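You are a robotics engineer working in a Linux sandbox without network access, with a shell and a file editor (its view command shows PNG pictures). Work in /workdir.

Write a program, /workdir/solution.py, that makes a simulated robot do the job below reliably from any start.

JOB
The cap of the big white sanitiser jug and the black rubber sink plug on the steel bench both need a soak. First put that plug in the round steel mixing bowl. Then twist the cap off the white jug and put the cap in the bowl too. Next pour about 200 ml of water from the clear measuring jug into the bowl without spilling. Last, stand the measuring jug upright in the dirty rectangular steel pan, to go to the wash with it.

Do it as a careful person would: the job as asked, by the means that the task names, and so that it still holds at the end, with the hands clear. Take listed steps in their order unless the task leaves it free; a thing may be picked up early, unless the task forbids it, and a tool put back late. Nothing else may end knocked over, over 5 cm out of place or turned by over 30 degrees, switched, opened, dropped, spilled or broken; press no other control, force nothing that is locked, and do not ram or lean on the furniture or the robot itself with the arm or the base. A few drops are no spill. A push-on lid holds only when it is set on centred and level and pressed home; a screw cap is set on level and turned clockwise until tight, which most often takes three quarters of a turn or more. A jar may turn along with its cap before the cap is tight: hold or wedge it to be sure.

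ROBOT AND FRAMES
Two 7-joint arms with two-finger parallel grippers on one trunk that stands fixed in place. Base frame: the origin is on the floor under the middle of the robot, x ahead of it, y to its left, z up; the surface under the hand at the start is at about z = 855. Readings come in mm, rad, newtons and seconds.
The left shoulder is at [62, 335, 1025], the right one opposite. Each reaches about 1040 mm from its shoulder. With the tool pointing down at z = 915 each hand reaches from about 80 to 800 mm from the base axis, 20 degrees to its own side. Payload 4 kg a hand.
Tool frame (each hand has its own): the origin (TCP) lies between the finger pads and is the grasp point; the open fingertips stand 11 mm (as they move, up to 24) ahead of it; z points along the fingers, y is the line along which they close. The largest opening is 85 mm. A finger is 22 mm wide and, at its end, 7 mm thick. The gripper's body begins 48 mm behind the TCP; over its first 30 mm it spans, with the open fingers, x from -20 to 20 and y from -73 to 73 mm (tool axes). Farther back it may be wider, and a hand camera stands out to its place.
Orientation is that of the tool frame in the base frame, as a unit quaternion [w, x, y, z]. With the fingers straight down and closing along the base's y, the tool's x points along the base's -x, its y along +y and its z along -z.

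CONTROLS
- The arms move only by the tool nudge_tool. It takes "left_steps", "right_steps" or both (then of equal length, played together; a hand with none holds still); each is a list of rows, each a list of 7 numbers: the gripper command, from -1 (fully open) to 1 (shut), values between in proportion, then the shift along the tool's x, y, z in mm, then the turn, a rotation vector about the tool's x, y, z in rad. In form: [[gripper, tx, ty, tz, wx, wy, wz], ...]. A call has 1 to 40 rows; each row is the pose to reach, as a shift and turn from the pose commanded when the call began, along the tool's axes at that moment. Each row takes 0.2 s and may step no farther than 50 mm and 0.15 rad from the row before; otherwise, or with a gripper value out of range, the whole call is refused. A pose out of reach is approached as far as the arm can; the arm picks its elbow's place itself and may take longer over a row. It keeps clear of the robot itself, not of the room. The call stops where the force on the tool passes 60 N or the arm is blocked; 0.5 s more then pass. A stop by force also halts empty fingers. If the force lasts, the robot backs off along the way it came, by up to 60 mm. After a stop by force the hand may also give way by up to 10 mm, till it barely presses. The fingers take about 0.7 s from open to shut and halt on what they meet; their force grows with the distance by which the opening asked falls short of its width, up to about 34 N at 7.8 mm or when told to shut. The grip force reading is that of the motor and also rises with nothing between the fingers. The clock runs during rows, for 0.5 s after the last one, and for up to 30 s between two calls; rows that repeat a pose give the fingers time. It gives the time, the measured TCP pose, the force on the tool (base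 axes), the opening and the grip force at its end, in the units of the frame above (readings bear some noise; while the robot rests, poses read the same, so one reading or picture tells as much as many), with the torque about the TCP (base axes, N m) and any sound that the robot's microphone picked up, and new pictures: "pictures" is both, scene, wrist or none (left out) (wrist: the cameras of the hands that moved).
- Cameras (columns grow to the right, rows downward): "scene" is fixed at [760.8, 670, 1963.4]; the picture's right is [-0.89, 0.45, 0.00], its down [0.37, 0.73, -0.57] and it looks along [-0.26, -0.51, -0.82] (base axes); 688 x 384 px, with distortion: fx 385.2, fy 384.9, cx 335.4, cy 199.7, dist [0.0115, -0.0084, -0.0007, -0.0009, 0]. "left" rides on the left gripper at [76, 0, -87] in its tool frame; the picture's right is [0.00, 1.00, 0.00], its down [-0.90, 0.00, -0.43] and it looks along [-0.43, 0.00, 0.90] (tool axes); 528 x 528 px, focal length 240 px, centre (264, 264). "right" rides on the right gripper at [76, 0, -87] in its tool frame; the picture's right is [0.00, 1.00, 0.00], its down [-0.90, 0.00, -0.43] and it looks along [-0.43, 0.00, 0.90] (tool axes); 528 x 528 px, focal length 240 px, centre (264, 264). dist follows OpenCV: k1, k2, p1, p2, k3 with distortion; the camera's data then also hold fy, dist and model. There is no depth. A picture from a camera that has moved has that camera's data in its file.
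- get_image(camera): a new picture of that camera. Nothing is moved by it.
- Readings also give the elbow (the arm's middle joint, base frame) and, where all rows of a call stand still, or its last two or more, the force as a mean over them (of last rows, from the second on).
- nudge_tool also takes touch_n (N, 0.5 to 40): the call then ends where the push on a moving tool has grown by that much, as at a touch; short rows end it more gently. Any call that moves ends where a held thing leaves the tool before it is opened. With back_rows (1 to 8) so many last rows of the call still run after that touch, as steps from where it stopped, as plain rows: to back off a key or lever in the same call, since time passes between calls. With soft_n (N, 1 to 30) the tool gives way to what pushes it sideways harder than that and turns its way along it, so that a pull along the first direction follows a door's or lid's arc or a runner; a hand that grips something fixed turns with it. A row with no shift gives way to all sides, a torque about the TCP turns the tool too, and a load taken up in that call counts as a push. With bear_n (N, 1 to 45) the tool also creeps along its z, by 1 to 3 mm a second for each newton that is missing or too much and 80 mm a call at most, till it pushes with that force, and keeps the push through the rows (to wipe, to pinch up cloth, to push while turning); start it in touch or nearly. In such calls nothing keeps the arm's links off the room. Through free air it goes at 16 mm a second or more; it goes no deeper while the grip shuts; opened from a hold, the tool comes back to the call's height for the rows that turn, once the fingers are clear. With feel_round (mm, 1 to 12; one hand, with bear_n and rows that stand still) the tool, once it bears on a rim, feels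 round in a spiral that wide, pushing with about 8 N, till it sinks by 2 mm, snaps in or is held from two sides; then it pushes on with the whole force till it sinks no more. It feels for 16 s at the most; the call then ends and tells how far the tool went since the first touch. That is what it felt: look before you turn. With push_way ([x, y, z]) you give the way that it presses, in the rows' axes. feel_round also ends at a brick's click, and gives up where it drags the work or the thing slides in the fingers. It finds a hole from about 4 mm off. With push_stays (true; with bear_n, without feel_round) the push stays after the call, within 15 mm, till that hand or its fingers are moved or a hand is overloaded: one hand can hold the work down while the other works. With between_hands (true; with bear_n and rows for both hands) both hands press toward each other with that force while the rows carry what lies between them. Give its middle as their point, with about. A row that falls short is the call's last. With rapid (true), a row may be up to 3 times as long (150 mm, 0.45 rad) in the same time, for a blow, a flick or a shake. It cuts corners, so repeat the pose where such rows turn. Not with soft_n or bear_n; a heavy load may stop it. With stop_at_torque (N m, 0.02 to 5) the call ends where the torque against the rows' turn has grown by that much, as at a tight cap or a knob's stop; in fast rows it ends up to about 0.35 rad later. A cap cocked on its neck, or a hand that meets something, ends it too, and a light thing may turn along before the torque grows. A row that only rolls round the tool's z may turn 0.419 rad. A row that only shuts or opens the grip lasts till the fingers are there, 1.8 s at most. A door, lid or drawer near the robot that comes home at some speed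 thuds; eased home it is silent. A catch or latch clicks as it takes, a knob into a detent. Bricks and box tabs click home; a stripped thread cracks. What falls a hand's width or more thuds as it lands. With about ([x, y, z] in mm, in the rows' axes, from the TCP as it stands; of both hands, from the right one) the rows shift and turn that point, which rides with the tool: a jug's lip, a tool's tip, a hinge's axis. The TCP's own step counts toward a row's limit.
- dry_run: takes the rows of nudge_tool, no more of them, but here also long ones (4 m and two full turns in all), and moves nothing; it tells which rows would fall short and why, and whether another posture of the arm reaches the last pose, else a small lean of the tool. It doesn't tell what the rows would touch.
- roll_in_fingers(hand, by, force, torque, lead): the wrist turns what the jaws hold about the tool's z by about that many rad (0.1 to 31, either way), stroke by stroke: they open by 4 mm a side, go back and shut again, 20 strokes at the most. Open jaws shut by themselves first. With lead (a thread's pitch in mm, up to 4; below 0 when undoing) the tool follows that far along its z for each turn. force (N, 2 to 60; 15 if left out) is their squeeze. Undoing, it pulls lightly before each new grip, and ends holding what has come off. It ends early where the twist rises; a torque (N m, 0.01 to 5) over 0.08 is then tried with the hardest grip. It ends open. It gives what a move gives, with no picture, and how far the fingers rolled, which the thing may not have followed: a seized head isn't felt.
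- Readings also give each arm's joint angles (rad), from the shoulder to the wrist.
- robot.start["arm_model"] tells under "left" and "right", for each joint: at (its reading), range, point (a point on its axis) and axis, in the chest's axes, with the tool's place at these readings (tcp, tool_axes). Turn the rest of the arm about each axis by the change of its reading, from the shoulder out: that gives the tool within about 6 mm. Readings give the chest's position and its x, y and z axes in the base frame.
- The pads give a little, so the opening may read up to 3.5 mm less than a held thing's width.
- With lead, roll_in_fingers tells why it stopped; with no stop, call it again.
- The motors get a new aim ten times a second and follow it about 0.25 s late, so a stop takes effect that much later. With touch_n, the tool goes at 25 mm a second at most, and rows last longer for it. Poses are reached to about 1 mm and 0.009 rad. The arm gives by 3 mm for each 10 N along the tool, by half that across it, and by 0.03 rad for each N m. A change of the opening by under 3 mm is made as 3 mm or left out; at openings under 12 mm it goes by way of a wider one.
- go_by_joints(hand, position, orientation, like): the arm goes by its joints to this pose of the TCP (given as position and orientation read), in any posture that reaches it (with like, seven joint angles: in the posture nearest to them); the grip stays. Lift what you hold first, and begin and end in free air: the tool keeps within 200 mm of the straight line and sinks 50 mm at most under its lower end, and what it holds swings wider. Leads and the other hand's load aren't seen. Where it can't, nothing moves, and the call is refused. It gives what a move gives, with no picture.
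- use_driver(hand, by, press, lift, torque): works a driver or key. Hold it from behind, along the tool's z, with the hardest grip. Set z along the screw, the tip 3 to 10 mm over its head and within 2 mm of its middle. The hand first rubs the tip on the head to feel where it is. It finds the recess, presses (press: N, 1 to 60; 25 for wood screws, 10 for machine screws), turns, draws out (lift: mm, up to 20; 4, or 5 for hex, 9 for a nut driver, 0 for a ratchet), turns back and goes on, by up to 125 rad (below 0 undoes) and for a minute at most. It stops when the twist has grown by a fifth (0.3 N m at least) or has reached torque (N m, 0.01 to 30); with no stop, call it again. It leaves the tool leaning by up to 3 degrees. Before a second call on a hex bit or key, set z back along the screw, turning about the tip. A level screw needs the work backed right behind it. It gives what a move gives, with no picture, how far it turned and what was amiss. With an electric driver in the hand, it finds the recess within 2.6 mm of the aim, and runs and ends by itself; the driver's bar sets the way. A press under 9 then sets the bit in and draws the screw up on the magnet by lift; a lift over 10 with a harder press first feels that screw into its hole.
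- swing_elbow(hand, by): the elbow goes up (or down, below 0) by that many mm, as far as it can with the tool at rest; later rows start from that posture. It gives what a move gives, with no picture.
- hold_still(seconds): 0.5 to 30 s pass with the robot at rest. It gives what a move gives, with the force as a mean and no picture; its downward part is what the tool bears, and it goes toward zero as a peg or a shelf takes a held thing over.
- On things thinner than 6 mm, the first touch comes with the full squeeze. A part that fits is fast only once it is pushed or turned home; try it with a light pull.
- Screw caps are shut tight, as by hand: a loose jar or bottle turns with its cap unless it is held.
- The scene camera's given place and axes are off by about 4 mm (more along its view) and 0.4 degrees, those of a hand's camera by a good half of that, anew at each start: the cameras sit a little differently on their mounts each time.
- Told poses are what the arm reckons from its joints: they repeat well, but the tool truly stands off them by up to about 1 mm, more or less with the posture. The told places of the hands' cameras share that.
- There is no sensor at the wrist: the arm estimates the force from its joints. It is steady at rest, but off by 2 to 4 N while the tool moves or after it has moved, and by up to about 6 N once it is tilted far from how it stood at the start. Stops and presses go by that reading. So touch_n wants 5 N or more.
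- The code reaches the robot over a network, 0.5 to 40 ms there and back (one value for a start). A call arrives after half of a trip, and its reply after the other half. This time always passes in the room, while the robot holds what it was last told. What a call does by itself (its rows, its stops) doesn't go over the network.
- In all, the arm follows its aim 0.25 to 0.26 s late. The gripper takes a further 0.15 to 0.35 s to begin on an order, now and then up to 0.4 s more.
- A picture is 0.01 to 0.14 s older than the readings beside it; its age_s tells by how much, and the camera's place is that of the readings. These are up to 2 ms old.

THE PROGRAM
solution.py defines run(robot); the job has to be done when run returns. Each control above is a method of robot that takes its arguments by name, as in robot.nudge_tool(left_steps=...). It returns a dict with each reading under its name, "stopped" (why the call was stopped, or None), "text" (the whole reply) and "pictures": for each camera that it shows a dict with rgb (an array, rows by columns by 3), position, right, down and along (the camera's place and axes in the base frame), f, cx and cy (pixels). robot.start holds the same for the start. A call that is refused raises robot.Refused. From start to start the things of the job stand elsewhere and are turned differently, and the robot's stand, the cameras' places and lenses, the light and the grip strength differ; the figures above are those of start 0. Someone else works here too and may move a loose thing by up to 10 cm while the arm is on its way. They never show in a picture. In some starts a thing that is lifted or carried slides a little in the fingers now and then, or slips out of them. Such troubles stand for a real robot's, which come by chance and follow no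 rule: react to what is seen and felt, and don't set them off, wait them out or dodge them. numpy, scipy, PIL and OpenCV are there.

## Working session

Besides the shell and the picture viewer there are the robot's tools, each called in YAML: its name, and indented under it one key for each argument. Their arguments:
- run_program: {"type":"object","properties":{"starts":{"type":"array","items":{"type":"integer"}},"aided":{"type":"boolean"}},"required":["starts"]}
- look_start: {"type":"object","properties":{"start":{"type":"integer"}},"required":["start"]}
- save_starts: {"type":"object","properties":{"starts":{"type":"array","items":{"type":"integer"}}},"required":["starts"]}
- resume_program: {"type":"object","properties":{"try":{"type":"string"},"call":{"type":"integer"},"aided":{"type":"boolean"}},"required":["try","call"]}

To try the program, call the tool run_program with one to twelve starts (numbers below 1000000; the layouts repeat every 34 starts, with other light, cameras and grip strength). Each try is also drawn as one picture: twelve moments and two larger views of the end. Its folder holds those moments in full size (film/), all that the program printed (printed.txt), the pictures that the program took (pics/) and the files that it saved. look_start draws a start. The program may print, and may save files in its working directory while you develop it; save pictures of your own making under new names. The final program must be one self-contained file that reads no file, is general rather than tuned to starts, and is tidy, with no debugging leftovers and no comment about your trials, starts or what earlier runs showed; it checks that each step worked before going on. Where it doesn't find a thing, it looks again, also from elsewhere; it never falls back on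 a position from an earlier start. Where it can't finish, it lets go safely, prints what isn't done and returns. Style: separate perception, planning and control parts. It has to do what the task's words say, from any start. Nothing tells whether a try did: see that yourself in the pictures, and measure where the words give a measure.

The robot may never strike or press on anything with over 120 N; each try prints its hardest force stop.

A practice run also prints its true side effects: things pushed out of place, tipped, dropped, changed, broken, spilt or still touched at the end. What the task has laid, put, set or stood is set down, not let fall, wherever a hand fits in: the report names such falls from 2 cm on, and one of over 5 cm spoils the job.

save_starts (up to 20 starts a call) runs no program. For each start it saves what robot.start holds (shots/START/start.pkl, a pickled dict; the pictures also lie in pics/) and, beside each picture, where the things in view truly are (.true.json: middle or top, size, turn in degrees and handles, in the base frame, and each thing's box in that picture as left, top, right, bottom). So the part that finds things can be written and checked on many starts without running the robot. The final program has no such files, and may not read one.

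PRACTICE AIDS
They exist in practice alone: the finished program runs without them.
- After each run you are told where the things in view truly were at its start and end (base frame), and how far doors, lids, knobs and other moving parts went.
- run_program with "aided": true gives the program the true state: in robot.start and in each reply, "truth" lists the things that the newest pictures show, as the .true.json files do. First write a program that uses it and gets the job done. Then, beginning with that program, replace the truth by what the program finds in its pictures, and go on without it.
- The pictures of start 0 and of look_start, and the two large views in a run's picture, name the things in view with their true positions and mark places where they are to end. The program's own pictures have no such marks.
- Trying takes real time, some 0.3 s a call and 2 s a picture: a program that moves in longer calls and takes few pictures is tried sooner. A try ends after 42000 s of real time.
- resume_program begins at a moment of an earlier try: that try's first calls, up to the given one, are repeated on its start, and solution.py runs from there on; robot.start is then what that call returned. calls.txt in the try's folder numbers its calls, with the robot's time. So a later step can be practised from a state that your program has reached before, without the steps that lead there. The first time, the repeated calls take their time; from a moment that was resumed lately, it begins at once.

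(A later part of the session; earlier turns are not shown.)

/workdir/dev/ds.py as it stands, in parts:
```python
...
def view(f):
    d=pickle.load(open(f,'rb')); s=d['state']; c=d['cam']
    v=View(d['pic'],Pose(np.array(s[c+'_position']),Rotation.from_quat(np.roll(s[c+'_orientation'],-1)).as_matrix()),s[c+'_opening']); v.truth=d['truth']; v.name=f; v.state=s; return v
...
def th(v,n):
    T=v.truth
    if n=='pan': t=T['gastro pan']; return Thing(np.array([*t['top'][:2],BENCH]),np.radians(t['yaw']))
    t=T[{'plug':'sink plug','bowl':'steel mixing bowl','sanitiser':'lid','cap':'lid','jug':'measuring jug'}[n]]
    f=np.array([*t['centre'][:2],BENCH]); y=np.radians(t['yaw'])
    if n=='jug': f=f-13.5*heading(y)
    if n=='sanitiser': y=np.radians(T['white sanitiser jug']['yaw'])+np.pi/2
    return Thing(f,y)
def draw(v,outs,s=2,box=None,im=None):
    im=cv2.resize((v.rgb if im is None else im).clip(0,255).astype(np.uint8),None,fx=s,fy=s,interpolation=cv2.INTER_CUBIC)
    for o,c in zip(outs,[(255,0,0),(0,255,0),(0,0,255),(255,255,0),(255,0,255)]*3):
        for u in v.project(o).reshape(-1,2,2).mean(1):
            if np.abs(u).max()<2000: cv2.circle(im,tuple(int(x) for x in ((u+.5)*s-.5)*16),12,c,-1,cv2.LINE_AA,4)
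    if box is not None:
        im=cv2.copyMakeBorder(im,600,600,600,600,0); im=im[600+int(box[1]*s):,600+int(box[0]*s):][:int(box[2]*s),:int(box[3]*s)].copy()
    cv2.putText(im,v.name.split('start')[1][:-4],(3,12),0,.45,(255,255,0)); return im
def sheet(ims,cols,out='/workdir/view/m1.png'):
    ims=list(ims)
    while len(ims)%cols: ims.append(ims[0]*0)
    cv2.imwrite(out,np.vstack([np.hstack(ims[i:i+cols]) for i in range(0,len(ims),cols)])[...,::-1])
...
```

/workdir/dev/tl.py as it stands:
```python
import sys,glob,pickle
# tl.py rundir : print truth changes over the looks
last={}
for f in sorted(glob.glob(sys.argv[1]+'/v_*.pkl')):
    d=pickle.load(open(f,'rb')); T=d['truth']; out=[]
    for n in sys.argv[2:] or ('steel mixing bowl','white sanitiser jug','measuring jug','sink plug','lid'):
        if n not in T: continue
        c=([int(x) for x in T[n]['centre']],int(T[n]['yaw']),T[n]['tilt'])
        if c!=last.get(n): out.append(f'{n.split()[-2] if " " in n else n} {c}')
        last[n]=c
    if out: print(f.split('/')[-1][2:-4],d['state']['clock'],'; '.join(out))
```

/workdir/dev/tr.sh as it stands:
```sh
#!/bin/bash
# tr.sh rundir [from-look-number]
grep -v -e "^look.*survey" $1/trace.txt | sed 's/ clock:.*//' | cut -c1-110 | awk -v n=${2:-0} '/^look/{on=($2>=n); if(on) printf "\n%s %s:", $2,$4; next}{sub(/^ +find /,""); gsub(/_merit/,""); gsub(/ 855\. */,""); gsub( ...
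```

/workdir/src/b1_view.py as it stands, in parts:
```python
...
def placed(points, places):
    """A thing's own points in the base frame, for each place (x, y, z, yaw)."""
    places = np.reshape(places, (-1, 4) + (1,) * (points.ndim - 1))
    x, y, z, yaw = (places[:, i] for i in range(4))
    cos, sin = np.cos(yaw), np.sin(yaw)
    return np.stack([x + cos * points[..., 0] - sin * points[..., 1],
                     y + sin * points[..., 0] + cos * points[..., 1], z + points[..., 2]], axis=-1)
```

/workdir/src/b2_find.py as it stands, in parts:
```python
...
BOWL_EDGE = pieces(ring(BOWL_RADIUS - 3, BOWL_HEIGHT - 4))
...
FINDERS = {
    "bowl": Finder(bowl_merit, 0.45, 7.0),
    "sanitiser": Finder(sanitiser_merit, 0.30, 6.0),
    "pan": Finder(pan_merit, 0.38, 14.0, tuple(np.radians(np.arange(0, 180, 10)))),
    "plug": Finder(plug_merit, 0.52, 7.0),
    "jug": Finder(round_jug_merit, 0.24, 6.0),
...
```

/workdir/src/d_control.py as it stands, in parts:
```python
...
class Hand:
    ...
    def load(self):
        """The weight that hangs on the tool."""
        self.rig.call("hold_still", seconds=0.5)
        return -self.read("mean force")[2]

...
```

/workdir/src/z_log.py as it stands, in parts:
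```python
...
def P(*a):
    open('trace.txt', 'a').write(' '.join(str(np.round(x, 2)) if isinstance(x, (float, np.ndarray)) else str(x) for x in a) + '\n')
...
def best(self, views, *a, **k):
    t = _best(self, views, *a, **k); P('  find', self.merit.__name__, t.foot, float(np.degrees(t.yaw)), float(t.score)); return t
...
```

run_program:
  starts: [2,3,7,8,9,10,11,12,14,18,24,25]
  aided: true

```text
start 2: the program ran to its end; ended at 295 s after 158 calls; force stops 0; side effects: none; picture: runs/021_start2/film.png
truly, at the start (base frame, mm): sink plug middle [458.0, 565.0, 871.0], turned 68.0 degrees; steel mixing bowl middle [467.0, -30.0, 917.0], turned -90.0 degrees; white sanitiser jug middle [366.0, 353.0, 1001.0], turned 165.0 degrees; lid middle [367.0, 355.0, 1143.0], turned 165.0 degrees; measuring jug middle [347.0, -265.0, 927.0], turned -90.0 degrees; gastro pan top [575.0, -522.0, 859.0], turned -86.0 degrees
truly, at the end (base frame, mm): sink plug middle [473.0, -41.0, 880.0], turned 7.0 degrees; steel mixing bowl middle [468.0, -33.0, 917.0], turned -91.0 degrees; white sanitiser jug middle [366.0, 353.0, 1001.0], turned 165.0 degrees; lid middle [445.0, -2.0, 874.0], turned -96.0 degrees; measuring jug middle [580.0, -523.0, 931.0], turned 159.0 degrees; gastro pan top [575.0, -522.0, 859.0], turned -86.0 degrees
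truly, parts that move: utensil drawer slides from 0 (shut) to 400 (open) mm: 0 at the start, 0 to 0 on the way, 0 at the end; towel drawer slides from 0 (shut) to 400 (open) mm: 0 at the start, 0 to 0 on the way, 0 at the end; cutlery drawer slides from 0 (shut) to 400 (open) mm: 0 at the start, 0 to 0 on the way, 0 at the end; dish soap pump slides from 0 (shut) to 20 (open) mm: -0 at the start, -0 to -0 on the way, -0 at the end; sanitiser pump slides from 0 (shut) to 20 (open) mm: -0 at the start, -0 to -0 on the way, -0 at the end; dial turns from 0 (shut) to 355 (open) degrees: 0 at the start, 0 to 0 on the way, 0 at the end
Done.

start 3: the program ran to its end; ended at 296 s after 158 calls; force stops 0; side effects: none; picture: runs/021_start3/film.png
truly, at the start (base frame, mm): sink plug middle [450.0, 592.0, 871.0], turned -92.0 degrees; steel mixing bowl middle [505.0, 65.0, 917.0], turned 7.0 degrees; white sanitiser jug middle [440.0, 402.0, 1001.0], turned -68.0 degrees; lid middle [438.0, 401.0, 1143.0], turned -68.0 degrees; measuring jug middle [397.0, -179.0, 927.0], turned -89.0 degrees; gastro pan top [503.0, -506.0, 859.0], turned 173.0 degrees; steam pan middle [503.0, -506.0, 905.0], turned 173.0 degrees
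truly, at the end (base frame, mm): sink plug middle [498.0, 63.0, 878.0], turned -163.0 degrees; steel mixing bowl middle [504.0, 65.0, 917.0], turned 7.0 degrees; white sanitiser jug middle [440.0, 402.0, 1001.0], turned -68.0 degrees; lid middle [466.0, 88.0, 878.0], turned 65.0 degrees; measuring jug middle [508.0, -512.0, 931.0], turned 158.0 degrees; gastro pan top [503.0, -506.0, 859.0], turned 173.0 degrees
truly, parts that move: sanitiser pump slides from 0 (shut) to 20 (open) mm: -0 at the start, -0 to -0 on the way, -0 at the end; dish soap pump slides from 0 (shut) to 20 (open) mm: -0 at the start, -0 to -0 on the way, -0 at the end; utensil drawer slides from 0 (shut) to 400 (open) mm: 0 at the start, 0 to 0 on the way, 0 at the end; towel drawer slides from 0 (shut) to 400 (open) mm: 0 at the start, 0 to 0 on the way, 0 at the end; cutlery drawer slides from 0 (shut) to 400 (open) mm: 0 at the start, 0 to 0 on the way, 0 at the end
Done.

start 7: the program ran to its end; ended at 361 s after 215 calls; force stops 0; side effects: none; picture: runs/021_start7/film.png
truly, at the start (base frame, mm): sink plug middle [398.0, 472.0, 871.0], turned -24.0 degrees; steel mixing bowl middle [580.0, -97.0, 917.0], turned -90.0 degrees; white sanitiser jug middle [503.0, 130.0, 1001.0], turned -82.0 degrees; lid middle [501.0, 130.0, 1143.0], turned -82.0 degrees; measuring jug middle [397.0, -395.0, 927.0], turned 30.0 degrees; gastro pan top [710.0, -577.0, 859.0], turned -90.0 degrees
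truly, at the end (base frame, mm): sink plug middle [577.0, -95.0, 875.0], turned -86.0 degrees; steel mixing bowl middle [580.0, -97.0, 917.0], turned -90.0 degrees; white sanitiser jug middle [503.0, 130.0, 1001.0], turned -82.0 degrees; lid middle [550.0, -73.0, 874.0], turned 69.0 degrees; measuring jug middle [396.0, -392.0, 927.0], turned 46.0 degrees; gastro pan top [710.0, -577.0, 859.0], turned -90.0 degrees
truly, parts that move: utensil drawer slides from 0 (shut) to 400 (open) mm: 0 at the start, 0 to 0 on the way, 0 at the end; cutlery drawer slides from 0 (shut) to 400 (open) mm: 0 at the start, 0 to 0 on the way, 0 at the end; towel drawer slides from 0 (shut) to 400 (open) mm: 0 at the start, 0 to 0 on the way, 0 at the end; dish soap pump slides from 0 (shut) to 20 (open) mm: -0 at the start, -0 to -0 on the way, -0 at the end; sanitiser pump slides from 0 (shut) to 20 (open) mm: -0 at the start, -0 to -0 on the way, -0 at the end
Stopped: the bowl could not be made out for the pour. Not done: pour the water; stand the measuring jug in the pan.

start 8: the program ran to its end; ended at 297 s after 159 calls; force stops 0; side effects: spilled 13 ml or g; something was spilt; picture: runs/021_start8/film.png
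truly, at the start (base frame, mm): sink plug middle [377.0, 468.0, 871.0], turned -178.0 degrees; steel mixing bowl middle [454.0, 67.0, 917.0], turned -90.0 degrees; white sanitiser jug middle [532.0, 484.0, 1001.0], turned 95.0 degrees; lid middle [534.0, 484.0, 1143.0], turned 95.0 degrees; measuring jug middle [443.0, -199.0, 927.0], turned -92.0 degrees; gastro pan top [662.0, -331.0, 859.0], turned -87.0 degrees; steam pan middle [662.0, -331.0, 905.0], turned -87.0 degrees
truly, at the end (base frame, mm): sink plug middle [461.0, 45.0, 885.0], turned -12.0 degrees; steel mixing bowl middle [454.0, 62.0, 917.0], turned -89.0 degrees; white sanitiser jug middle [532.0, 484.0, 1001.0], turned 95.0 degrees; lid middle [436.0, 105.0, 881.0], turned -137.0 degrees; measuring jug middle [668.0, -333.0, 931.0], turned 178.0 degrees; gastro pan top [662.0, -331.0, 859.0], turned -87.0 degrees
truly, parts that move: utensil drawer slides from 0 (shut) to 400 (open) mm: 0 at the start, 0 to 0 on the way, 0 at the end; towel drawer slides from 0 (shut) to 400 (open) mm: 0 at the start, 0 to 0 on the way, 0 at the end; cutlery drawer slides from 0 (shut) to 400 (open) mm: 0 at the start, 0 to 0 on the way, 0 at the end; dish soap pump slides from 0 (shut) to 20 (open) mm: -0 at the start, -0 to -0 on the way, -0 at the end; sanitiser pump slides from 0 (shut) to 20 (open) mm: -0 at the start, -0 to -0 on the way, -0 at the end; dial turns from 0 (shut) to 355 (open) degrees: 0 at the start, 0 to 0 on the way, 0 at the end
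Done.

start 9: the program ran to its end; ended at 319 s after 172 calls; force stops 0; side effects: none; picture: runs/021_start9/film.png
truly, at the start (base frame, mm): sink plug middle [436.0, 585.0, 871.0], turned -6.0 degrees; steel mixing bowl middle [444.0, 145.0, 917.0], turned 161.0 degrees; white sanitiser jug middle [480.0, 416.0, 1001.0], turned 72.0 degrees; lid middle [482.0, 415.0, 1143.0], turned 72.0 degrees; measuring jug middle [349.0, -146.0, 927.0], turned -140.0 degrees; gastro pan top [651.0, -335.0, 859.0], turned 90.0 degrees; steam pan middle [651.0, -335.0, 905.0], turned 90.0 degrees
truly, at the end (base frame, mm): sink plug middle [457.0, 140.0, 882.0], turned -64.0 degrees; steel mixing bowl middle [444.0, 140.0, 917.0], turned 170.0 degrees; white sanitiser jug middle [480.0, 416.0, 1001.0], turned 72.0 degrees; lid middle [409.0, 155.0, 874.0], turned -115.0 degrees; measuring jug middle [655.0, -334.0, 931.0], turned 177.0 degrees; gastro pan top [651.0, -335.0, 859.0], turned 90.0 degrees
truly, parts that move: utensil drawer slides from 0 (shut) to 400 (open) mm: 0 at the start, 0 to 0 on the way, 0 at the end; dish soap pump slides from 0 (shut) to 20 (open) mm: -0 at the start, -0 to -0 on the way, -0 at the end; cutlery drawer slides from 0 (shut) to 400 (open) mm: 0 at the start, 0 to 0 on the way, 0 at the end; sanitiser pump slides from 0 (shut) to 20 (open) mm: -0 at the start, -0 to -0 on the way, -0 at the end
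Done.

start 10: the program ran to its end; ended at 285 s after 158 calls; force stops 0; side effects: spilled 24 ml or g; something was spilt; picture: runs/021_start10/film.png
truly, at the start (base frame, mm): sink plug middle [437.0, 534.0, 871.0], turned 99.0 degrees; steel mixing bowl middle [520.0, -30.0, 917.0], turned -90.0 degrees; white sanitiser jug middle [461.0, 213.0, 1001.0], turned 108.0 degrees; lid middle [463.0, 214.0, 1143.0], turned 108.0 degrees; measuring jug middle [400.0, -265.0, 927.0], turned -90.0 degrees; gastro pan top [624.0, -492.0, 859.0], turned 97.0 degrees
truly, at the end (base frame, mm): sink plug middle [520.0, -25.0, 877.0], turned 42.0 degrees; steel mixing bowl middle [516.0, -22.0, 917.0], turned -87.0 degrees; white sanitiser jug middle [461.0, 213.0, 1001.0], turned 109.0 degrees; lid middle [484.0, -1.0, 874.0], turned -97.0 degrees; measuring jug middle [629.0, -492.0, 931.0], turned 162.0 degrees; gastro pan top [624.0, -492.0, 859.0], turned 97.0 degrees
truly, parts that move: utensil drawer slides from 0 (shut) to 400 (open) mm: 0 at the start, 0 to 0 on the way, 0 at the end; towel drawer slides from 0 (shut) to 400 (open) mm: 0 at the start, 0 to 0 on the way, 0 at the end; cutlery drawer slides from 0 (shut) to 400 (open) mm: 0 at the start, 0 to 0 on the way, 0 at the end; dish soap pump slides from 0 (shut) to 20 (open) mm: -0 at the start, -0 to -0 on the way, -0 at the end; sanitiser pump slides from 0 (shut) to 20 (open) mm: -0 at the start, -0 to -0 on the way, -0 at the end
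Done.

start 11: the program ran to its end; ended at 300 s after 169 calls; force stops 0; side effects: none; picture: runs/021_start11/film.png
truly, at the start (base frame, mm): sink plug middle [544.0, 488.0, 871.0], turned -109.0 degrees; steel mixing bowl middle [527.0, -26.0, 917.0], turned 179.0 degrees; white sanitiser jug middle [478.0, 287.0, 1001.0], turned 155.0 degrees; lid middle [479.0, 289.0, 1143.0], turned 155.0 degrees; measuring jug middle [443.0, -283.0, 927.0], turned 133.0 degrees; gastro pan top [710.0, -508.0, 859.0], turned -90.0 degrees
truly, at the end (base frame, mm): sink plug middle [521.0, -28.0, 877.0], turned 154.0 degrees; steel mixing bowl middle [527.0, -26.0, 917.0], turned 179.0 degrees; white sanitiser jug middle [478.0, 287.0, 1001.0], turned 155.0 degrees; lid middle [500.0, 3.0, 876.0], turned -69.0 degrees; measuring jug middle [717.0, -513.0, 931.0], turned 166.0 degrees; gastro pan top [710.0, -508.0, 859.0], turned -90.0 degrees
truly, parts that move: utensil drawer slides from 0 (shut) to 400 (open) mm: 0 at the start, 0 to 0 on the way, 0 at the end; towel drawer slides from 0 (shut) to 400 (open) mm: 0 at the start, 0 to 0 on the way, 0 at the end; cutlery drawer slides from 0 (shut) to 400 (open) mm: 0 at the start, 0 to 0 on the way, 0 at the end; sanitiser pump slides from 0 (shut) to 20 (open) mm: -0 at the start, -0 to -0 on the way, -0 at the end; dish soap pump slides from 0 (shut) to 20 (open) mm: -0 at the start, -0 to -0 on the way, -0 at the end; dial turns from 0 (shut) to 355 (open) degrees: 0 at the start, 0 to 0 on the way, 0 at the end
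Done.

start 12: the program ran to its end; ended at 332 s after 187 calls; force stops 0; side effects: none; picture: runs/021_start12/film.png
truly, at the start (base frame, mm): sink plug middle [338.0, 674.0, 871.0], turned -160.0 degrees; steel mixing bowl middle [410.0, 159.0, 917.0], turned -88.0 degrees; white sanitiser jug middle [360.0, 476.0, 1001.0], turned 96.0 degrees; lid middle [362.0, 476.0, 1143.0], turned 96.0 degrees; measuring jug middle [519.0, -83.0, 927.0], turned -18.0 degrees; gastro pan top [609.0, -397.0, 859.0], turned 158.0 degrees; steam pan middle [609.0, -397.0, 905.0], turned 158.0 degrees
truly, at the end (base frame, mm): sink plug middle [413.0, 147.0, 877.0], turned 127.0 degrees; steel mixing bowl middle [409.0, 148.0, 917.0], turned -87.0 degrees; white sanitiser jug middle [360.0, 476.0, 1001.0], turned 96.0 degrees; lid middle [379.0, 158.0, 874.0], turned -165.0 degrees; measuring jug middle [615.0, -398.0, 931.0], turned 172.0 degrees; gastro pan top [609.0, -397.0, 859.0], turned 158.0 degrees
truly, parts that move: utensil drawer slides from 0 (shut) to 400 (open) mm: 0 at the start, 0 to 0 on the way, 0 at the end; dish soap pump slides from 0 (shut) to 20 (open) mm: -0 at the start, -0 to -0 on the way, -0 at the end
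Done.

start 14: the program ran to its end; ended at 300 s after 159 calls; force stops 0; side effects: none; picture: runs/021_start14/film.png
truly, at the start (base frame, mm): sink plug middle [398.0, 550.0, 871.0], turned 66.0 degrees; steel mixing bowl middle [532.0, 74.0, 917.0], turned 76.0 degrees; white sanitiser jug middle [462.0, 350.0, 1001.0], turned 11.0 degrees; lid middle [462.0, 348.0, 1143.0], turned 11.0 degrees; measuring jug middle [390.0, -228.0, 927.0], turned -138.0 degrees; gastro pan top [634.0, -519.0, 859.0], turned 7.0 degrees; steam pan middle [634.0, -519.0, 905.0], turned 7.0 degrees
truly, at the end (base frame, mm): sink plug middle [541.0, 67.0, 877.0], turned 25.0 degrees; steel mixing bowl middle [538.0, 69.0, 917.0], turned 74.0 degrees; white sanitiser jug middle [461.0, 350.0, 1001.0], turned 11.0 degrees; lid middle [503.0, 70.0, 874.0], turned 142.0 degrees; measuring jug middle [639.0, -522.0, 931.0], turned 161.0 degrees; gastro pan top [634.0, -519.0, 859.0], turned 7.0 degrees
truly, parts that move: dish soap pump slides from 0 (shut) to 20 (open) mm: -0 at the start, -0 to -0 on the way, -0 at the end; utensil drawer slides from 0 (shut) to 400 (open) mm: 0 at the start, 0 to 0 on the way, 0 at the end; towel drawer slides from 0 (shut) to 400 (open) mm: 0 at the start, 0 to 0 on the way, 0 at the end; cutlery drawer slides from 0 (shut) to 400 (open) mm: 0 at the start, 0 to 0 on the way, 0 at the end; sanitiser pump slides from 0 (shut) to 20 (open) mm: -0 at the start, -0 to -0 on the way, -0 at the end; dial turns from 0 (shut) to 355 (open) degrees: 0 at the start, 0 to 0 on the way, 0 at the end
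Done.

start 18: the program ran to its end; ended at 285 s after 157 calls; force stops 0; side effects: none; picture: runs/021_start18/film.png
truly, at the start (base frame, mm): sink plug middle [405.0, 659.0, 871.0], turned 30.0 degrees; steel mixing bowl middle [473.0, 131.0, 917.0], turned 100.0 degrees; white sanitiser jug middle [486.0, 439.0, 1001.0], turned -21.0 degrees; lid middle [485.0, 437.0, 1143.0], turned -21.0 degrees; measuring jug middle [378.0, -178.0, 927.0], turned 15.0 degrees; gastro pan top [630.0, -432.0, 859.0], turned -90.0 degrees; steam pan middle [630.0, -432.0, 905.0], turned -90.0 degrees
truly, at the end (base frame, mm): sink plug middle [471.0, 122.0, 879.0], turned -34.0 degrees; steel mixing bowl middle [473.0, 131.0, 917.0], turned 100.0 degrees; white sanitiser jug middle [486.0, 439.0, 1001.0], turned -21.0 degrees; lid middle [441.0, 148.0, 876.0], turned 109.0 degrees; measuring jug middle [635.0, -433.0, 931.0], turned 168.0 degrees; gastro pan top [630.0, -432.0, 859.0], turned -90.0 degrees
truly, parts that move: utensil drawer slides from 0 (shut) to 400 (open) mm: 0 at the start, 0 to 0 on the way, 0 at the end; towel drawer slides from 0 (shut) to 400 (open) mm: 0 at the start, 0 to 0 on the way, 0 at the end; cutlery drawer slides from 0 (shut) to 400 (open) mm: 0 at the start, 0 to 0 on the way, 0 at the end; dish soap pump slides from 0 (shut) to 20 (open) mm: -0 at the start, -0 to -0 on the way, -0 at the end; sanitiser pump slides from 0 (shut) to 20 (open) mm: -0 at the start, -0 to -0 on the way, -0 at the end; dial turns from 0 (shut) to 355 (open) degrees: 0 at the start, 0 to 0 on the way, 0 at the end
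Done.

start 24: the program ran to its end; ended at 282 s after 157 calls; force stops 0; side effects: none; picture: runs/021_start24/film.png
truly, at the start (base frame, mm): sink plug middle [574.0, 448.0, 871.0], turned -105.0 degrees; steel mixing bowl middle [523.0, -32.0, 917.0], turned 89.0 degrees; white sanitiser jug middle [520.0, 260.0, 1001.0], turned -66.0 degrees; lid middle [518.0, 259.0, 1143.0], turned -66.0 degrees; measuring jug middle [420.0, -430.0, 927.0], turned 102.0 degrees; gastro pan top [664.0, -516.0, 859.0], turned 89.0 degrees
truly, at the end (base frame, mm): sink plug middle [519.0, -41.0, 875.0], turned -177.0 degrees; steel mixing bowl middle [519.0, -40.0, 917.0], turned 88.0 degrees; white sanitiser jug middle [520.0, 260.0, 1001.0], turned -66.0 degrees; lid middle [506.0, -9.0, 874.0], turned 65.0 degrees; measuring jug middle [665.0, -517.0, 931.0], turned 163.0 degrees; gastro pan top [664.0, -516.0, 859.0], turned 89.0 degrees
truly, parts that move: utensil drawer slides from 0 (shut) to 400 (open) mm: 0 at the start, 0 to 0 on the way, 0 at the end; towel drawer slides from 0 (shut) to 400 (open) mm: 0 at the start, 0 to 0 on the way, 0 at the end; dish soap pump slides from 0 (shut) to 20 (open) mm: -0 at the start, -0 to -0 on the way, -0 at the end; sanitiser pump slides from 0 (shut) to 20 (open) mm: -0 at the start, -0 to -0 on the way, -0 at the end; cutlery drawer slides from 0 (shut) to 400 (open) mm: 0 at the start, 0 to 0 on the way, 0 at the end; dial turns from 0 (shut) to 355 (open) degrees: 0 at the start, 0 to 0 on the way, 0 at the end
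Done.

start 25: the program ran to its end; ended at 305 s after 175 calls; force stops 0; side effects: none; picture: runs/021_start25/film.png
truly, at the start (base frame, mm): sink plug middle [396.0, 584.0, 871.0], turned 112.0 degrees; steel mixing bowl middle [415.0, -15.0, 917.0], turned -179.0 degrees; white sanitiser jug middle [402.0, 303.0, 1001.0], turned 30.0 degrees; lid middle [403.0, 301.0, 1143.0], turned 30.0 degrees; measuring jug middle [448.0, -282.0, 927.0], turned -137.0 degrees; gastro pan top [481.0, -541.0, 859.0], turned 176.0 degrees
truly, at the end (base frame, mm): sink plug middle [405.0, -22.0, 878.0], turned 34.0 degrees; steel mixing bowl middle [408.0, -17.0, 917.0], turned -179.0 degrees; white sanitiser jug middle [402.0, 303.0, 1001.0], turned 30.0 degrees; lid middle [391.0, 14.0, 875.0], turned 177.0 degrees; measuring jug middle [485.0, -545.0, 931.0], turned 153.0 degrees; gastro pan top [481.0, -541.0, 859.0], turned 176.0 degrees
truly, parts that move: utensil drawer slides from 0 (shut) to 400 (open) mm: 0 at the start, 0 to 0 on the way, 0 at the end; cutlery drawer slides from 0 (shut) to 400 (open) mm: 0 at the start, 0 to 0 on the way, 0 at the end; sanitiser pump slides from 0 (shut) to 20 (open) mm: -0 at the start, -0 to -0 on the way, -0 at the end; dish soap pump slides from 0 (shut) to 20 (open) mm: -0 at the start, -0 to -0 on the way, -0 at the end; ware washer power button slides from 0 (shut) to 2 (open) mm: -0 at the start, -0 to -0 on the way, -0 at the end
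Done.
```

```bash
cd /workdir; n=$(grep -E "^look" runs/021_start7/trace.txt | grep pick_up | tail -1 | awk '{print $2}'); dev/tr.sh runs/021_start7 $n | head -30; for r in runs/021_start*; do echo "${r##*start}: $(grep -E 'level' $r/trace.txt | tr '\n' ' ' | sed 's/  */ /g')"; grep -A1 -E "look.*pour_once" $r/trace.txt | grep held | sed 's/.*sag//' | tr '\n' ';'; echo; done
```

```text
25 pick_up:  held [-1.73 1.75 -0.72] sag -0.0 tilt 0.1 true 0 0.74;
26 carry-check_grip:  held [ 0.11 -1.79 0.81] sag -0.49 tilt 0.87 true 2 0.67;
27 carry-check_grip:  held [-0.52 -2.21 1.76] sag -1.0 tilt 0.4 true 1 0.7;
28 carry-check_grip:  held [ 0.46 -2.38 2.66] sag -1.07 tilt 37.95 true 38 0.39;
29 bring_over_bowl: bowl [577.56 -99.81] 0.0 0.27;
30 carry-check_grip:  held [ 0.34 -3.02 2.06] sag -1.43 tilt 0.51 true 1 0.72;
31 search:
32 search: bowl [575.38 -98.88] 0.0 0.62;
33 carry-check_grip:  held [ 0.12 -3.45 2.36] sag -1.51 tilt -0.04 true 0 0.72;
34 carry-check_grip:  held [ 0.27 -3.14 1.79] sag -1.39 tilt 37.66 true 38 0.38;
35 bring_over_bowl: bowl [ 576.69 -100. ] 0.0 0.28;
36 carry-check_grip:  held [ 0.23 -3.33 1.73] sag -1.44 tilt 0.29 true 1 0.72;
37 search:
38 search: bowl [575.56 -98.5 ] 0.0 0.61;
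39 carry-check_grip:  held [-0.21 -2.64 1.85] sag -1.3 tilt -0.42 true 0 0.7;
40 carry-check_grip:  held [ 0.51 -2.58 3.97] sag -1.43 tilt 38.15 true 38 0.4;
41 bring_over_bowl: bowl [576.31 -97.75] 0.0 0.26;
42 carry-check_grip:  held [-0.06 -3.51 2.07] sag -1.49 tilt 0.25 true 1 0.71;
43 search:
44 search: bowl [575.75 -98.69] 0.0 0.61;
45 carry-check_grip:  held [ 0.23 -3.46 2.86] sag -1.7 tilt 0.07 true 0 0.72;
46 carry-check_grip:  held [-0.19 -4.28 3.31] sag -2.18 tilt 38.26 true 38 0.38;
47 bring_over_bowl: bowl [575.75 -97.38] 0.0 0.27;
48 carry-check_grip:  held [ 0.31 -3.9 2.79] sag -1.81 tilt -0.12 true 0 0.72;
49 search:
50 search: bowl [575.44 -97.88] 0.0 0.63;
51 carry-check_grip:  held [ 0.02 -3.75 3.09] sag -1.72 tilt -0.22 true 0 0.7;
52 carry-check_grip:  held [ 0.31 -3.21 2.68] sag -1.51 tilt 37.7 true 38 0.4;
53 bring_over_bowl: bowl [ 577.31 -100.31 ] 0.0 0.3;
10:  level 40.19 0.67 heldlevel 17.5 0.48 ml 92.24 
 -1.11 tilt 60.1 true 60 0.52; -1.51 tilt 73.86 true 74 0.52; -1.8 tilt 75.85 true 76 0.51;
11:  level 38.62 0.64 heldlevel 14.0 0.58 ml 66.09 
 -1.64 tilt 60.55 true 60 0.43; -1.62 tilt 74.03 true 74 0.47; -1.15 tilt 76.46 true 76 0.43;
12:  level 40.12 0.64 level 38.75 0.62 heldlevel 14.94 0.43 ml 73.07 
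 -1.4 tilt 60.93 true 61 0.49; -1.06 tilt 73.69 true 74 0.42; -0.97 tilt 76.05 true 76 0.42;
14:  level 44.06 0.61 heldlevel 14.0 0.47 ml 66.09 
 -1.45 tilt 57.94 true 58 0.49; -1.03 tilt 70.19 true 70 0.45; -1.16 tilt 73.13 true 73 0.5;
18:  level 48.12 0.64 heldlevel 22.75 0.7 ml 131.95 
 -2.06 tilt 57.54 true 57 0.5; -1.36 tilt 67.7 true 68 0.52; -1.43 tilt 70.95 true 71 0.53;
2:  level 48.56 0.66 heldlevel 24.31 0.65 ml 143.88 
 -4.19 tilt 57.15 true 57 0.51; -4.03 tilt 68.09 true 68 0.46; -4.17 tilt 70.74 true 70 0.44;
24:  level 44.12 0.68 heldlevel 14.75 0.68 ml 71.67 
 -5.05 tilt 59.84 true 59 0.43; -4.46 tilt 70.18 true 70 0.44; -4.03 tilt 72.41 true 73 0.46;
25:  level 43.88 0.6 heldlevel 21.19 0.42 ml 120.07 
 -2.06 tilt 58.59 true 58 0.55; -1.82 tilt 70.81 true 70 0.47; -1.97 tilt 73.31 true 73 0.49;
3:  level 37.5 0.64 heldlevel 12.75 0.39 ml 56.81 
 -2.31 tilt 61.21 true 60 0.51; -1.42 tilt 74.12 true 74 0.52; -1.44 tilt 77.14 true 77 0.5;
7:  level 41.5 0.73 

8:  level 41.38 0.62 heldlevel 15.88 0.52 ml 80.07 
 -1.17 tilt 60.1 true 60 0.41; -0.65 tilt 71.92 true 72 0.47; -0.72 tilt 74.82 true 75 0.43;
9:  level 43.56 0.65 heldlevel 15.38 0.55 ml 76.33 
 -1.95 tilt 58.63 true 58 0.48; -1.83 tilt 70.68 true 70 0.5; -1.8 tilt 73.37 true 73 0.51;
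```

View /workdir/runs/021_start10/film.png

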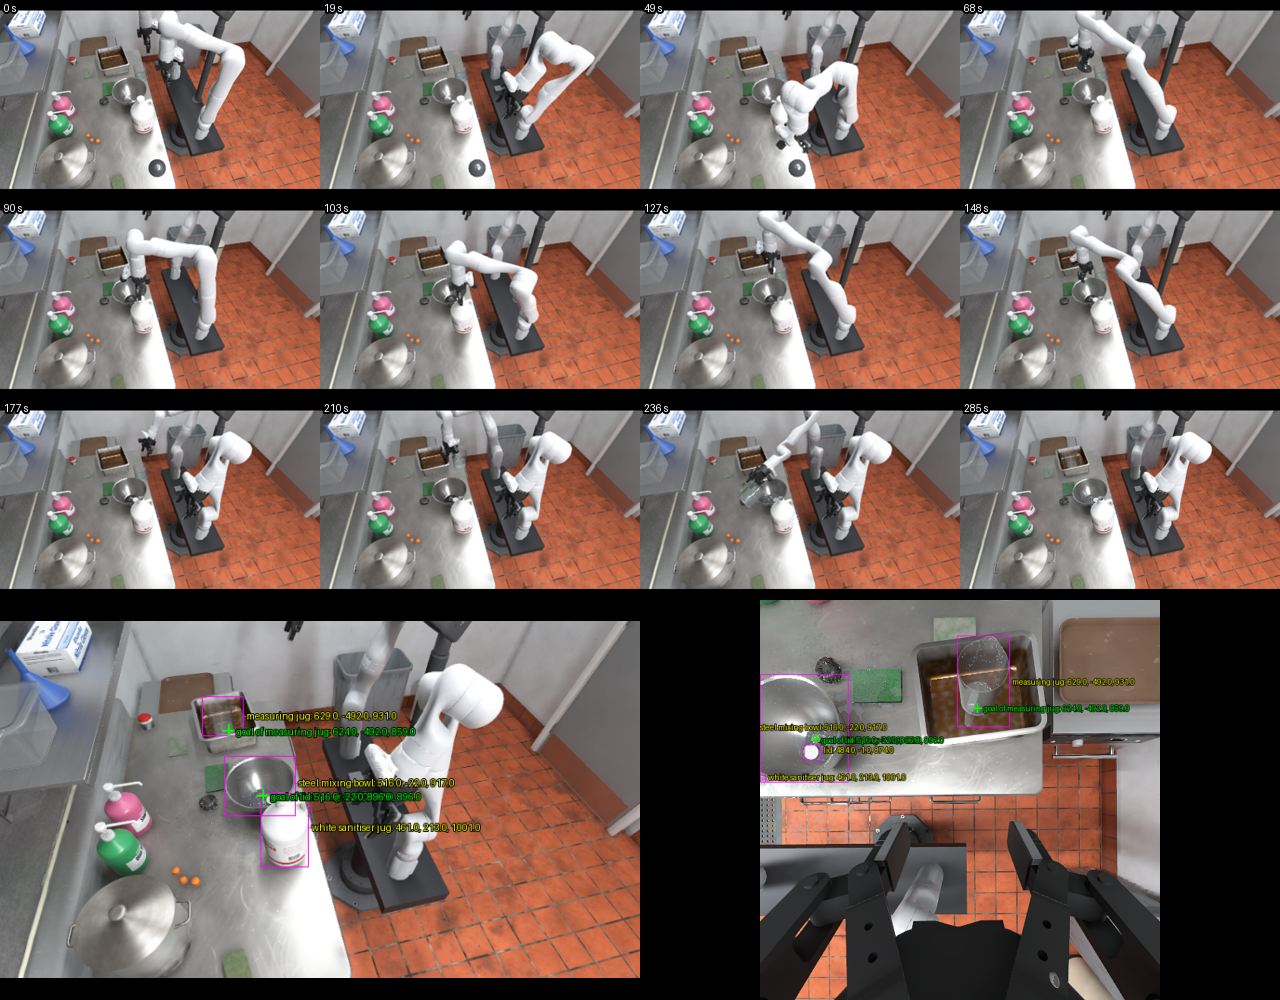

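```bash
cd /workdir; ls runs/021_start10/film runs/021_start10/v_*right* | tail -32 | tr '\n' ' '; for s in 8 10; do python dev/tl.py runs/021_start$s "steel mixing bowl" "sink plug" lid | tail -6; done
cat > dev/t28.py <<'E'
import sys; sys.path.insert(0,'/workdir/dev')
from ds import *
ims=[]
for s in sys.argv[1:]:
    fs=sorted(glob.glob(f'runs/{s}/v_*.pkl')); i=[k for k,f in enumerate(fs) if 'pour_once' in f]
    for f in (fs[i[0]],fs[i[1]],fs[i[2]]):
        ims.append(draw(view(f),[],s=1))
sheet(ims,3)
E
python dev/t28.py 021_start8 021_start10
```

```text
runs/021_start10/v_018_right_inspect.pkl runs/021_start10/v_019_right_inspect.pkl runs/021_start10/v_020_right_inspect.pkl runs/021_start10/v_021_right_inspect.pkl runs/021_start10/v_022_right_inspect.pkl runs/021_start10/v_023_right_pick_up.pkl runs/021_start10/v_024_right_pick_up.pkl runs/021_start10/v_025_right_pick_up.pkl runs/021_start10/v_026_right_carry-check_grip.pkl runs/021_start10/v_027_right_carry-check_grip.pkl runs/021_start10/v_028_right_carry-check_grip.pkl runs/021_start10/v_030_right_pour_once-check_grip.pkl runs/021_start10/v_031_right_pour_once-check_grip.pkl runs/021_start10/v_032_right_pour_once-check_grip.pkl runs/021_start10/v_033_right_carry-check_grip.pkl runs/021_start10/v_034_right_carry-check_grip.pkl runs/021_start10/v_035_right_carry-check_grip.pkl runs/021_start10/v_036_right_stands_in_pan.pkl  runs/021_start10/film: 00_0s.png 01_19s.png 02_49s.png 03_68s.png 04_90s.png 05_103s.png 06_127s.png 07_148s.png 08_177s.png 09_210s.png 10_236s.png 11_285s.png 008_left_lies_in_bowl 93.0 sink ([455, 69, 875], -10, 0)
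013_left_set_in_bowl-stays 141.1 lid ([420, 94, 1049], -149, 0)
014_left_lies_in_bowl 159.1 lid ([419, 87, 874], -150, 0)
031_right_pour_once-check_grip 244.6 mixing ([454, 62, 917], -89, 0); sink ([461, 44, 885], -12, 11); lid ([434, 103, 881], -138, 90)
032_right_pour_once-check_grip 248.6 lid ([436, 105, 881], -137, 89)
036_right_stands_in_pan 291.6 sink ([461, 45, 885], -12, 11)
014_left_lies_in_bowl 149.2 sink ([519, -25, 878], 32, 2); lid ([488, -4, 877], -103, 2)
031_right_pour_once-check_grip 232.7 mixing ([521, -22, 920], -88, 1); sink ([522, -14, 911], 44, 6); lid ([489, -1, 913], -95, 6)
032_right_pour_once-check_grip 236.0 mixing ([516, -22, 917], -87, 0); sink ([520, -25, 877], 42, 2); lid ([484, -2, 874], -97, 2)
033_right_carry-check_grip 247.0 sink ([520, -25, 877], 42, 1); lid ([485, -2, 874], -97, 1)
034_right_carry-check_grip 250.0 lid ([484, -2, 874], -97, 1)
036_right_stands_in_pan 280.1 lid ([484, -1, 874], -97, 1)
```

View /workdir/view/m1.png

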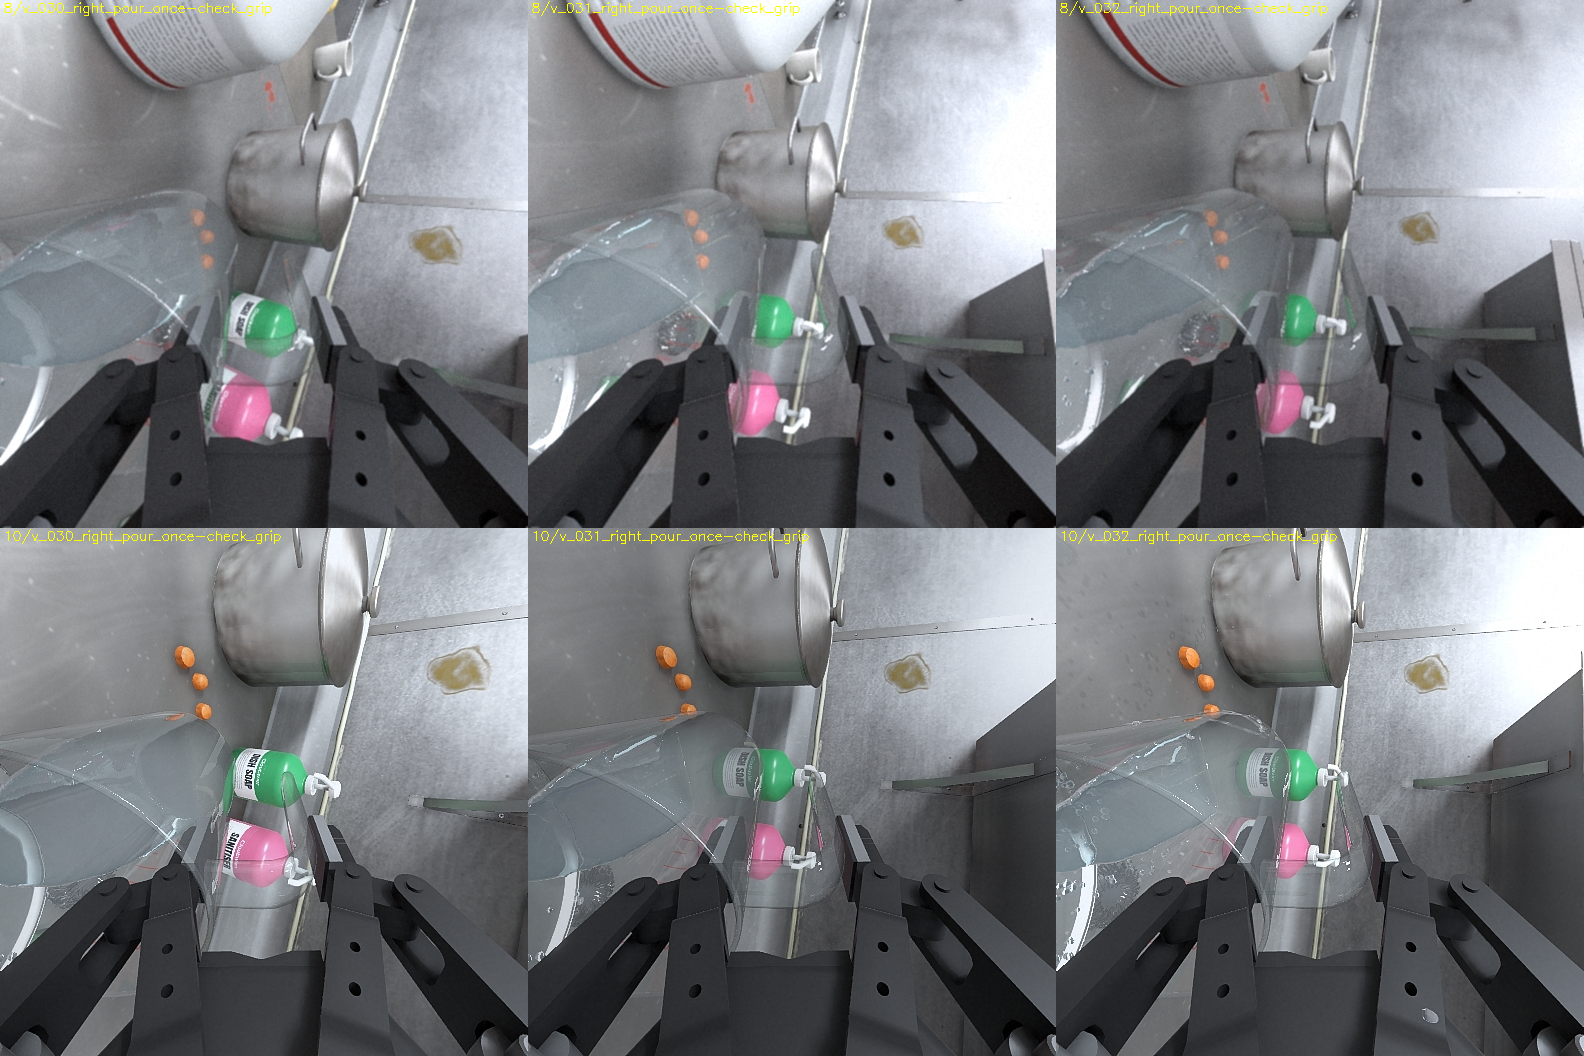

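```bash
cd /workdir; cat > dev/t29.py <<'E'
import sys,glob,pickle,numpy as np
for run in sys.argv[1:]:
    fs=sorted(glob.glob(run+'/v_*.pkl')); i=[k for k,f in enumerate(fs) if '_pour' in f and 'check_grip' in f]
    if not i: continue
    def T(k): return pickle.load(open(fs[k],'rb'))['truth']
    def S(k): return pickle.load(open(fs[k],'rb'))['state']
    t0=T(i[0]); b0=np.array(t0['steel mixing bowl']['centre']); 
    y=np.radians(t0['measuring jug']['yaw']); a=np.arctan2(b0[1]+335,b0[0]-62); R=np.array([[np.cos(a),np.sin(a),0],[-np.sin(a),np.cos(a),0],[0,0,1]])
    def rel(t,n): 
        b=np.array(t['steel mixing bowl']['centre']); d=R@(np.array(t[n]['centre'])-b); return f"{d[0]:4.0f},{d[1]:4.0f},{t[n]['centre'][2]-855:3.0f},t{t[n]['tilt']:<2d}"
    out=f"{run[5:]:12s} P[{rel(t0,'sink plug')}] C[{rel(t0,'lid')}]"
    for k in (i[1],len(fs)-1):
        t=T(k); out+=f" | B{np.linalg.norm(np.array(t['steel mixing bowl']['centre'])-b0):3.0f} P[{rel(t,'sink plug')}] C[{rel(t,'lid')}]"
    print(out)
E
python dev/t29.py runs/016_start* runs/017_start* runs/021_start*; python - <<'E'
import pickle,glob
d=pickle.load(open(sorted(glob.glob('/workdir/runs/021_start10/v_031*'))[0],'rb'))
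for n in ('sink plug','lid','steel mixing bowl','measuring jug'): print(d['truth'][n])
E
```

```text
016_start15  P[   2,   4, 20,t0 ] C[ -16,  38, 20,t2 ] | B  4 P[  -1,  -2, 24,t3 ] C[ -16,  30, 25,t3 ] | B  5 P[  -5,  -6, 24,t4 ] C[ -17,  28, 21,t4 ]
016_start20  P[  -0,   1, 20,t0 ] C[ -18,  32, 19,t0 ] | B  2 P[  -4,  -7, 24,t4 ] C[ -22,  33, 20,t4 ] | B  2 P[  -4,  -7, 24,t3 ] C[ -22,  33, 20,t3 ]
017_start1   P[   3,   2, 20,t0 ] C[ -18,  35, 19,t0 ] | B 12 P[  -9,  -4, 28,t6 ] C[   2,  49, 36,t111] | B 14 P[  -6,  -4, 23,t3 ] C[  21,  29, 19,t177]
017_start13  P[   1,   4, 20,t0 ] C[  -6,  38, 19,t0 ] | B  2 P[  -4,  -2, 22,t1 ] C[ -12,  34, 19,t1 ] | B  1 P[  -3,  -3, 22,t1 ] C[  -1,  40, 19,t1 ]
017_start15  P[   1,   4, 20,t0 ] C[ -16,  40, 21,t5 ] | B  1 P[  -2,   4, 22,t2 ] C[ -35,  22, 22,t2 ] | B  1 P[  -2,   4, 22,t2 ] C[ -34,  22, 22,t2 ]
017_start19  P[   3,   3, 20,t0 ] C[ -13,  38, 19,t0 ] | B  2 P[   1,  -4, 22,t1 ] C[ -17,  28, 19,t1 ] | B  2 P[   1,  -4, 22,t1 ] C[ -17,  28, 19,t1 ]
017_start20  P[   1,   3, 20,t0 ] C[ -12,  39, 19,t0 ] | B  2 P[ -23,  -1, 32,t13] C[  39, -23, 26,t90] | B  2 P[ -23,  -1, 32,t13] C[  39, -23, 26,t90]
017_start4   P[   1,   3, 20,t0 ] C[  -8,  40, 20,t2 ] | B  2 P[   1,  -4, 22,t1 ] C[  -4,  37, 19,t1 ] | B 32 P[  -1,  -3, 20,t0 ] C[ -39,  -5, 19,t0 ]
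021_start10  P[   2,   5, 23,t2 ] C[ -12,  39, 22,t2 ] | B  9 P[   5,   6, 56,t6 ] C[ -15,  35, 58,t6 ] | B  9 P[   2,  -5, 22,t1 ] C[ -15,  35, 19,t1 ]
021_start11  P[   1,   3, 20,t0 ] C[ -11,  40, 19,t1 ] | B  0 P[  -6,   2, 22,t2 ] C[  -6,  39, 21,t2 ] | B  0 P[  -6,   2, 22,t2 ] C[  -6,  39, 21,t2 ]
021_start12  P[   3,   3, 20,t0 ] C[  -8,  39, 19,t0 ] | B 11 P[   2,  -5, 22,t2 ] C[  -9,  30, 20,t2 ] | B 11 P[   1,  -4, 22,t1 ] C[  -9,  30, 19,t1 ]
021_start14  P[   1,   3, 20,t0 ] C[ -16,  36, 19,t0 ] | B  6 P[  -1,  -2, 21,t1 ] C[ -30,  23, 19,t1 ] | B  8 P[   1,  -3, 22,t1 ] C[ -26,  24, 19,t1 ]
021_start18  P[   1,   5, 20,t0 ] C[ -13,  38, 19,t0 ] | B  0 P[  -8,  -4, 25,t5 ] C[  -8,  35, 21,t5 ] | B  0 P[  -8,  -4, 25,t4 ] C[  -8,  35, 21,t4 ]
021_start2   P[   2,   3, 20,t0 ] C[  -6,  39, 19,t0 ] | B  2 P[   2,  -2, 48,t7 ] C[   2,  36, 46,t7 ] | B  3 P[  -1,  -9, 25,t5 ] C[   0,  39, 19,t9 ]
021_start24  P[  -2,   2, 20,t0 ] C[ -18,  38, 20,t3 ] | B  2 P[  -4,  -2, 22,t1 ] C[   3,  34, 20,t1 ] | B  9 P[  -1,  -1, 20,t0 ] C[   6,  33, 19,t0 ]
021_start25  P[   2,   4, 20,t0 ] C[   0,  40, 19,t1 ] | B  6 P[  -1,  -3, 31,t11] C[   1,  35, 29,t9 ] | B  7 P[  -6,  -2, 23,t3 ] C[   8,  34, 20,t3 ]
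021_start3   P[  -3,   1, 20,t0 ] C[ -16,  42, 22,t9 ] | B  1 P[  -6,   3, 23,t3 ] C[ -13,  44, 23,t5 ] | B  1 P[  -6,   3, 23,t3 ] C[ -13,  43, 23,t4 ]
021_start8   P[   2,   1, 20,t0 ] C[ -10,  39, 19,t0 ] | B  5 P[  -8, -18, 30,t11] C[  15,  43, 26,t90] | B  5 P[  -7, -17, 30,t11] C[  18,  43, 26,t89]
021_start9   P[   2,   1, 20,t0 ] C[  -9,  42, 21,t4 ] | B  5 P[   8, -10, 27,t8 ] C[ -10,  37, 19,t19] | B  5 P[   8, -10, 27,t7 ] C[ -10,  37, 19,t19]
{'name': 'sink plug', 'centre': [522.0, -14.0, 911.0], 'size': [106.0, 106.0, 33.0], 'yaw': 44.0, 'tilt': 6, 'foot_top_z': [888.0, 935.0], 'handles': [[523.0, -14.0, 922.0]]}
{'name': 'lid', 'centre': [489.0, -1.0, 913.0], 'size': [44.0, 44.0, 16.0], 'yaw': -95.0, 'tilt': 6, 'foot_top_z': [903.0, 924.0]}
{'name': 'steel mixing bowl', 'centre': [521.0, -22.0, 920.0], 'size': [260.0, 256.0, 125.0], 'yaw': -88.0, 'tilt': 1, 'foot_top_z': [854.0, 987.0]}
{'name': 'measuring jug', 'centre': [653.0, 58.0, 1061.0], 'size': [173.0, 120.0, 145.0], 'yaw': 30.0, 'tilt': 74, 'foot_top_z': [957.0, 1166.0], 'handles': [[667.0, 65.0, 1140.0]]}
```

```bash
cd /workdir; for r in runs/021_start* runs/017_start*; do echo -n "${r##*start}: "; grep -A1 -E "look.*bring_over" $r/trace.txt | grep bowl_merit | head -1 | awk '{printf "%s; ", $NF}'; done; echo; cat > dev/t30.py <<'E'
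import sys; sys.path.insert(0,'/workdir/dev')
from ds import *
ims=[]
for n in (27,28,29):
    v=view(glob.glob(f'runs/021_start7/v_{n:03d}_*.pkl')[0]); t=th(v,'bowl'); ims.append(draw(v,[placed(BOWL_EDGE,np.append(t.foot,0))],s=1))
    print(FINDERS['bowl'].best([v],t.foot))
sheet(ims,3)
E
python dev/t30.py
```

```text
10: 0.51; 11: 0.55; 12: 0.51; 14: 0.55; 18: 0.58; 2: 0.54; 24: 0.56; 25: 0.52; 3: 0.58; 7: 0.27; 8: 0.55; 9: 0.66; 1: 0.56; 13: 0.61; 15: 0.58; 19: 0.61; 20: 0.63; 4: 0.56; 5: 
Thing(foot=array([580.1875, -97.5625, 855.    ]), yaw=np.float64(0.0), score=np.float64(0.6241937180533462))
Thing(foot=array([577.9375, -99.4375, 855.    ]), yaw=np.float64(0.0), score=np.float64(0.35819982529098043))
Thing(foot=array([ 576.8125, -101.5   ,  855.    ]), yaw=np.float64(0.0), score=np.float64(0.22100668132295076))
```

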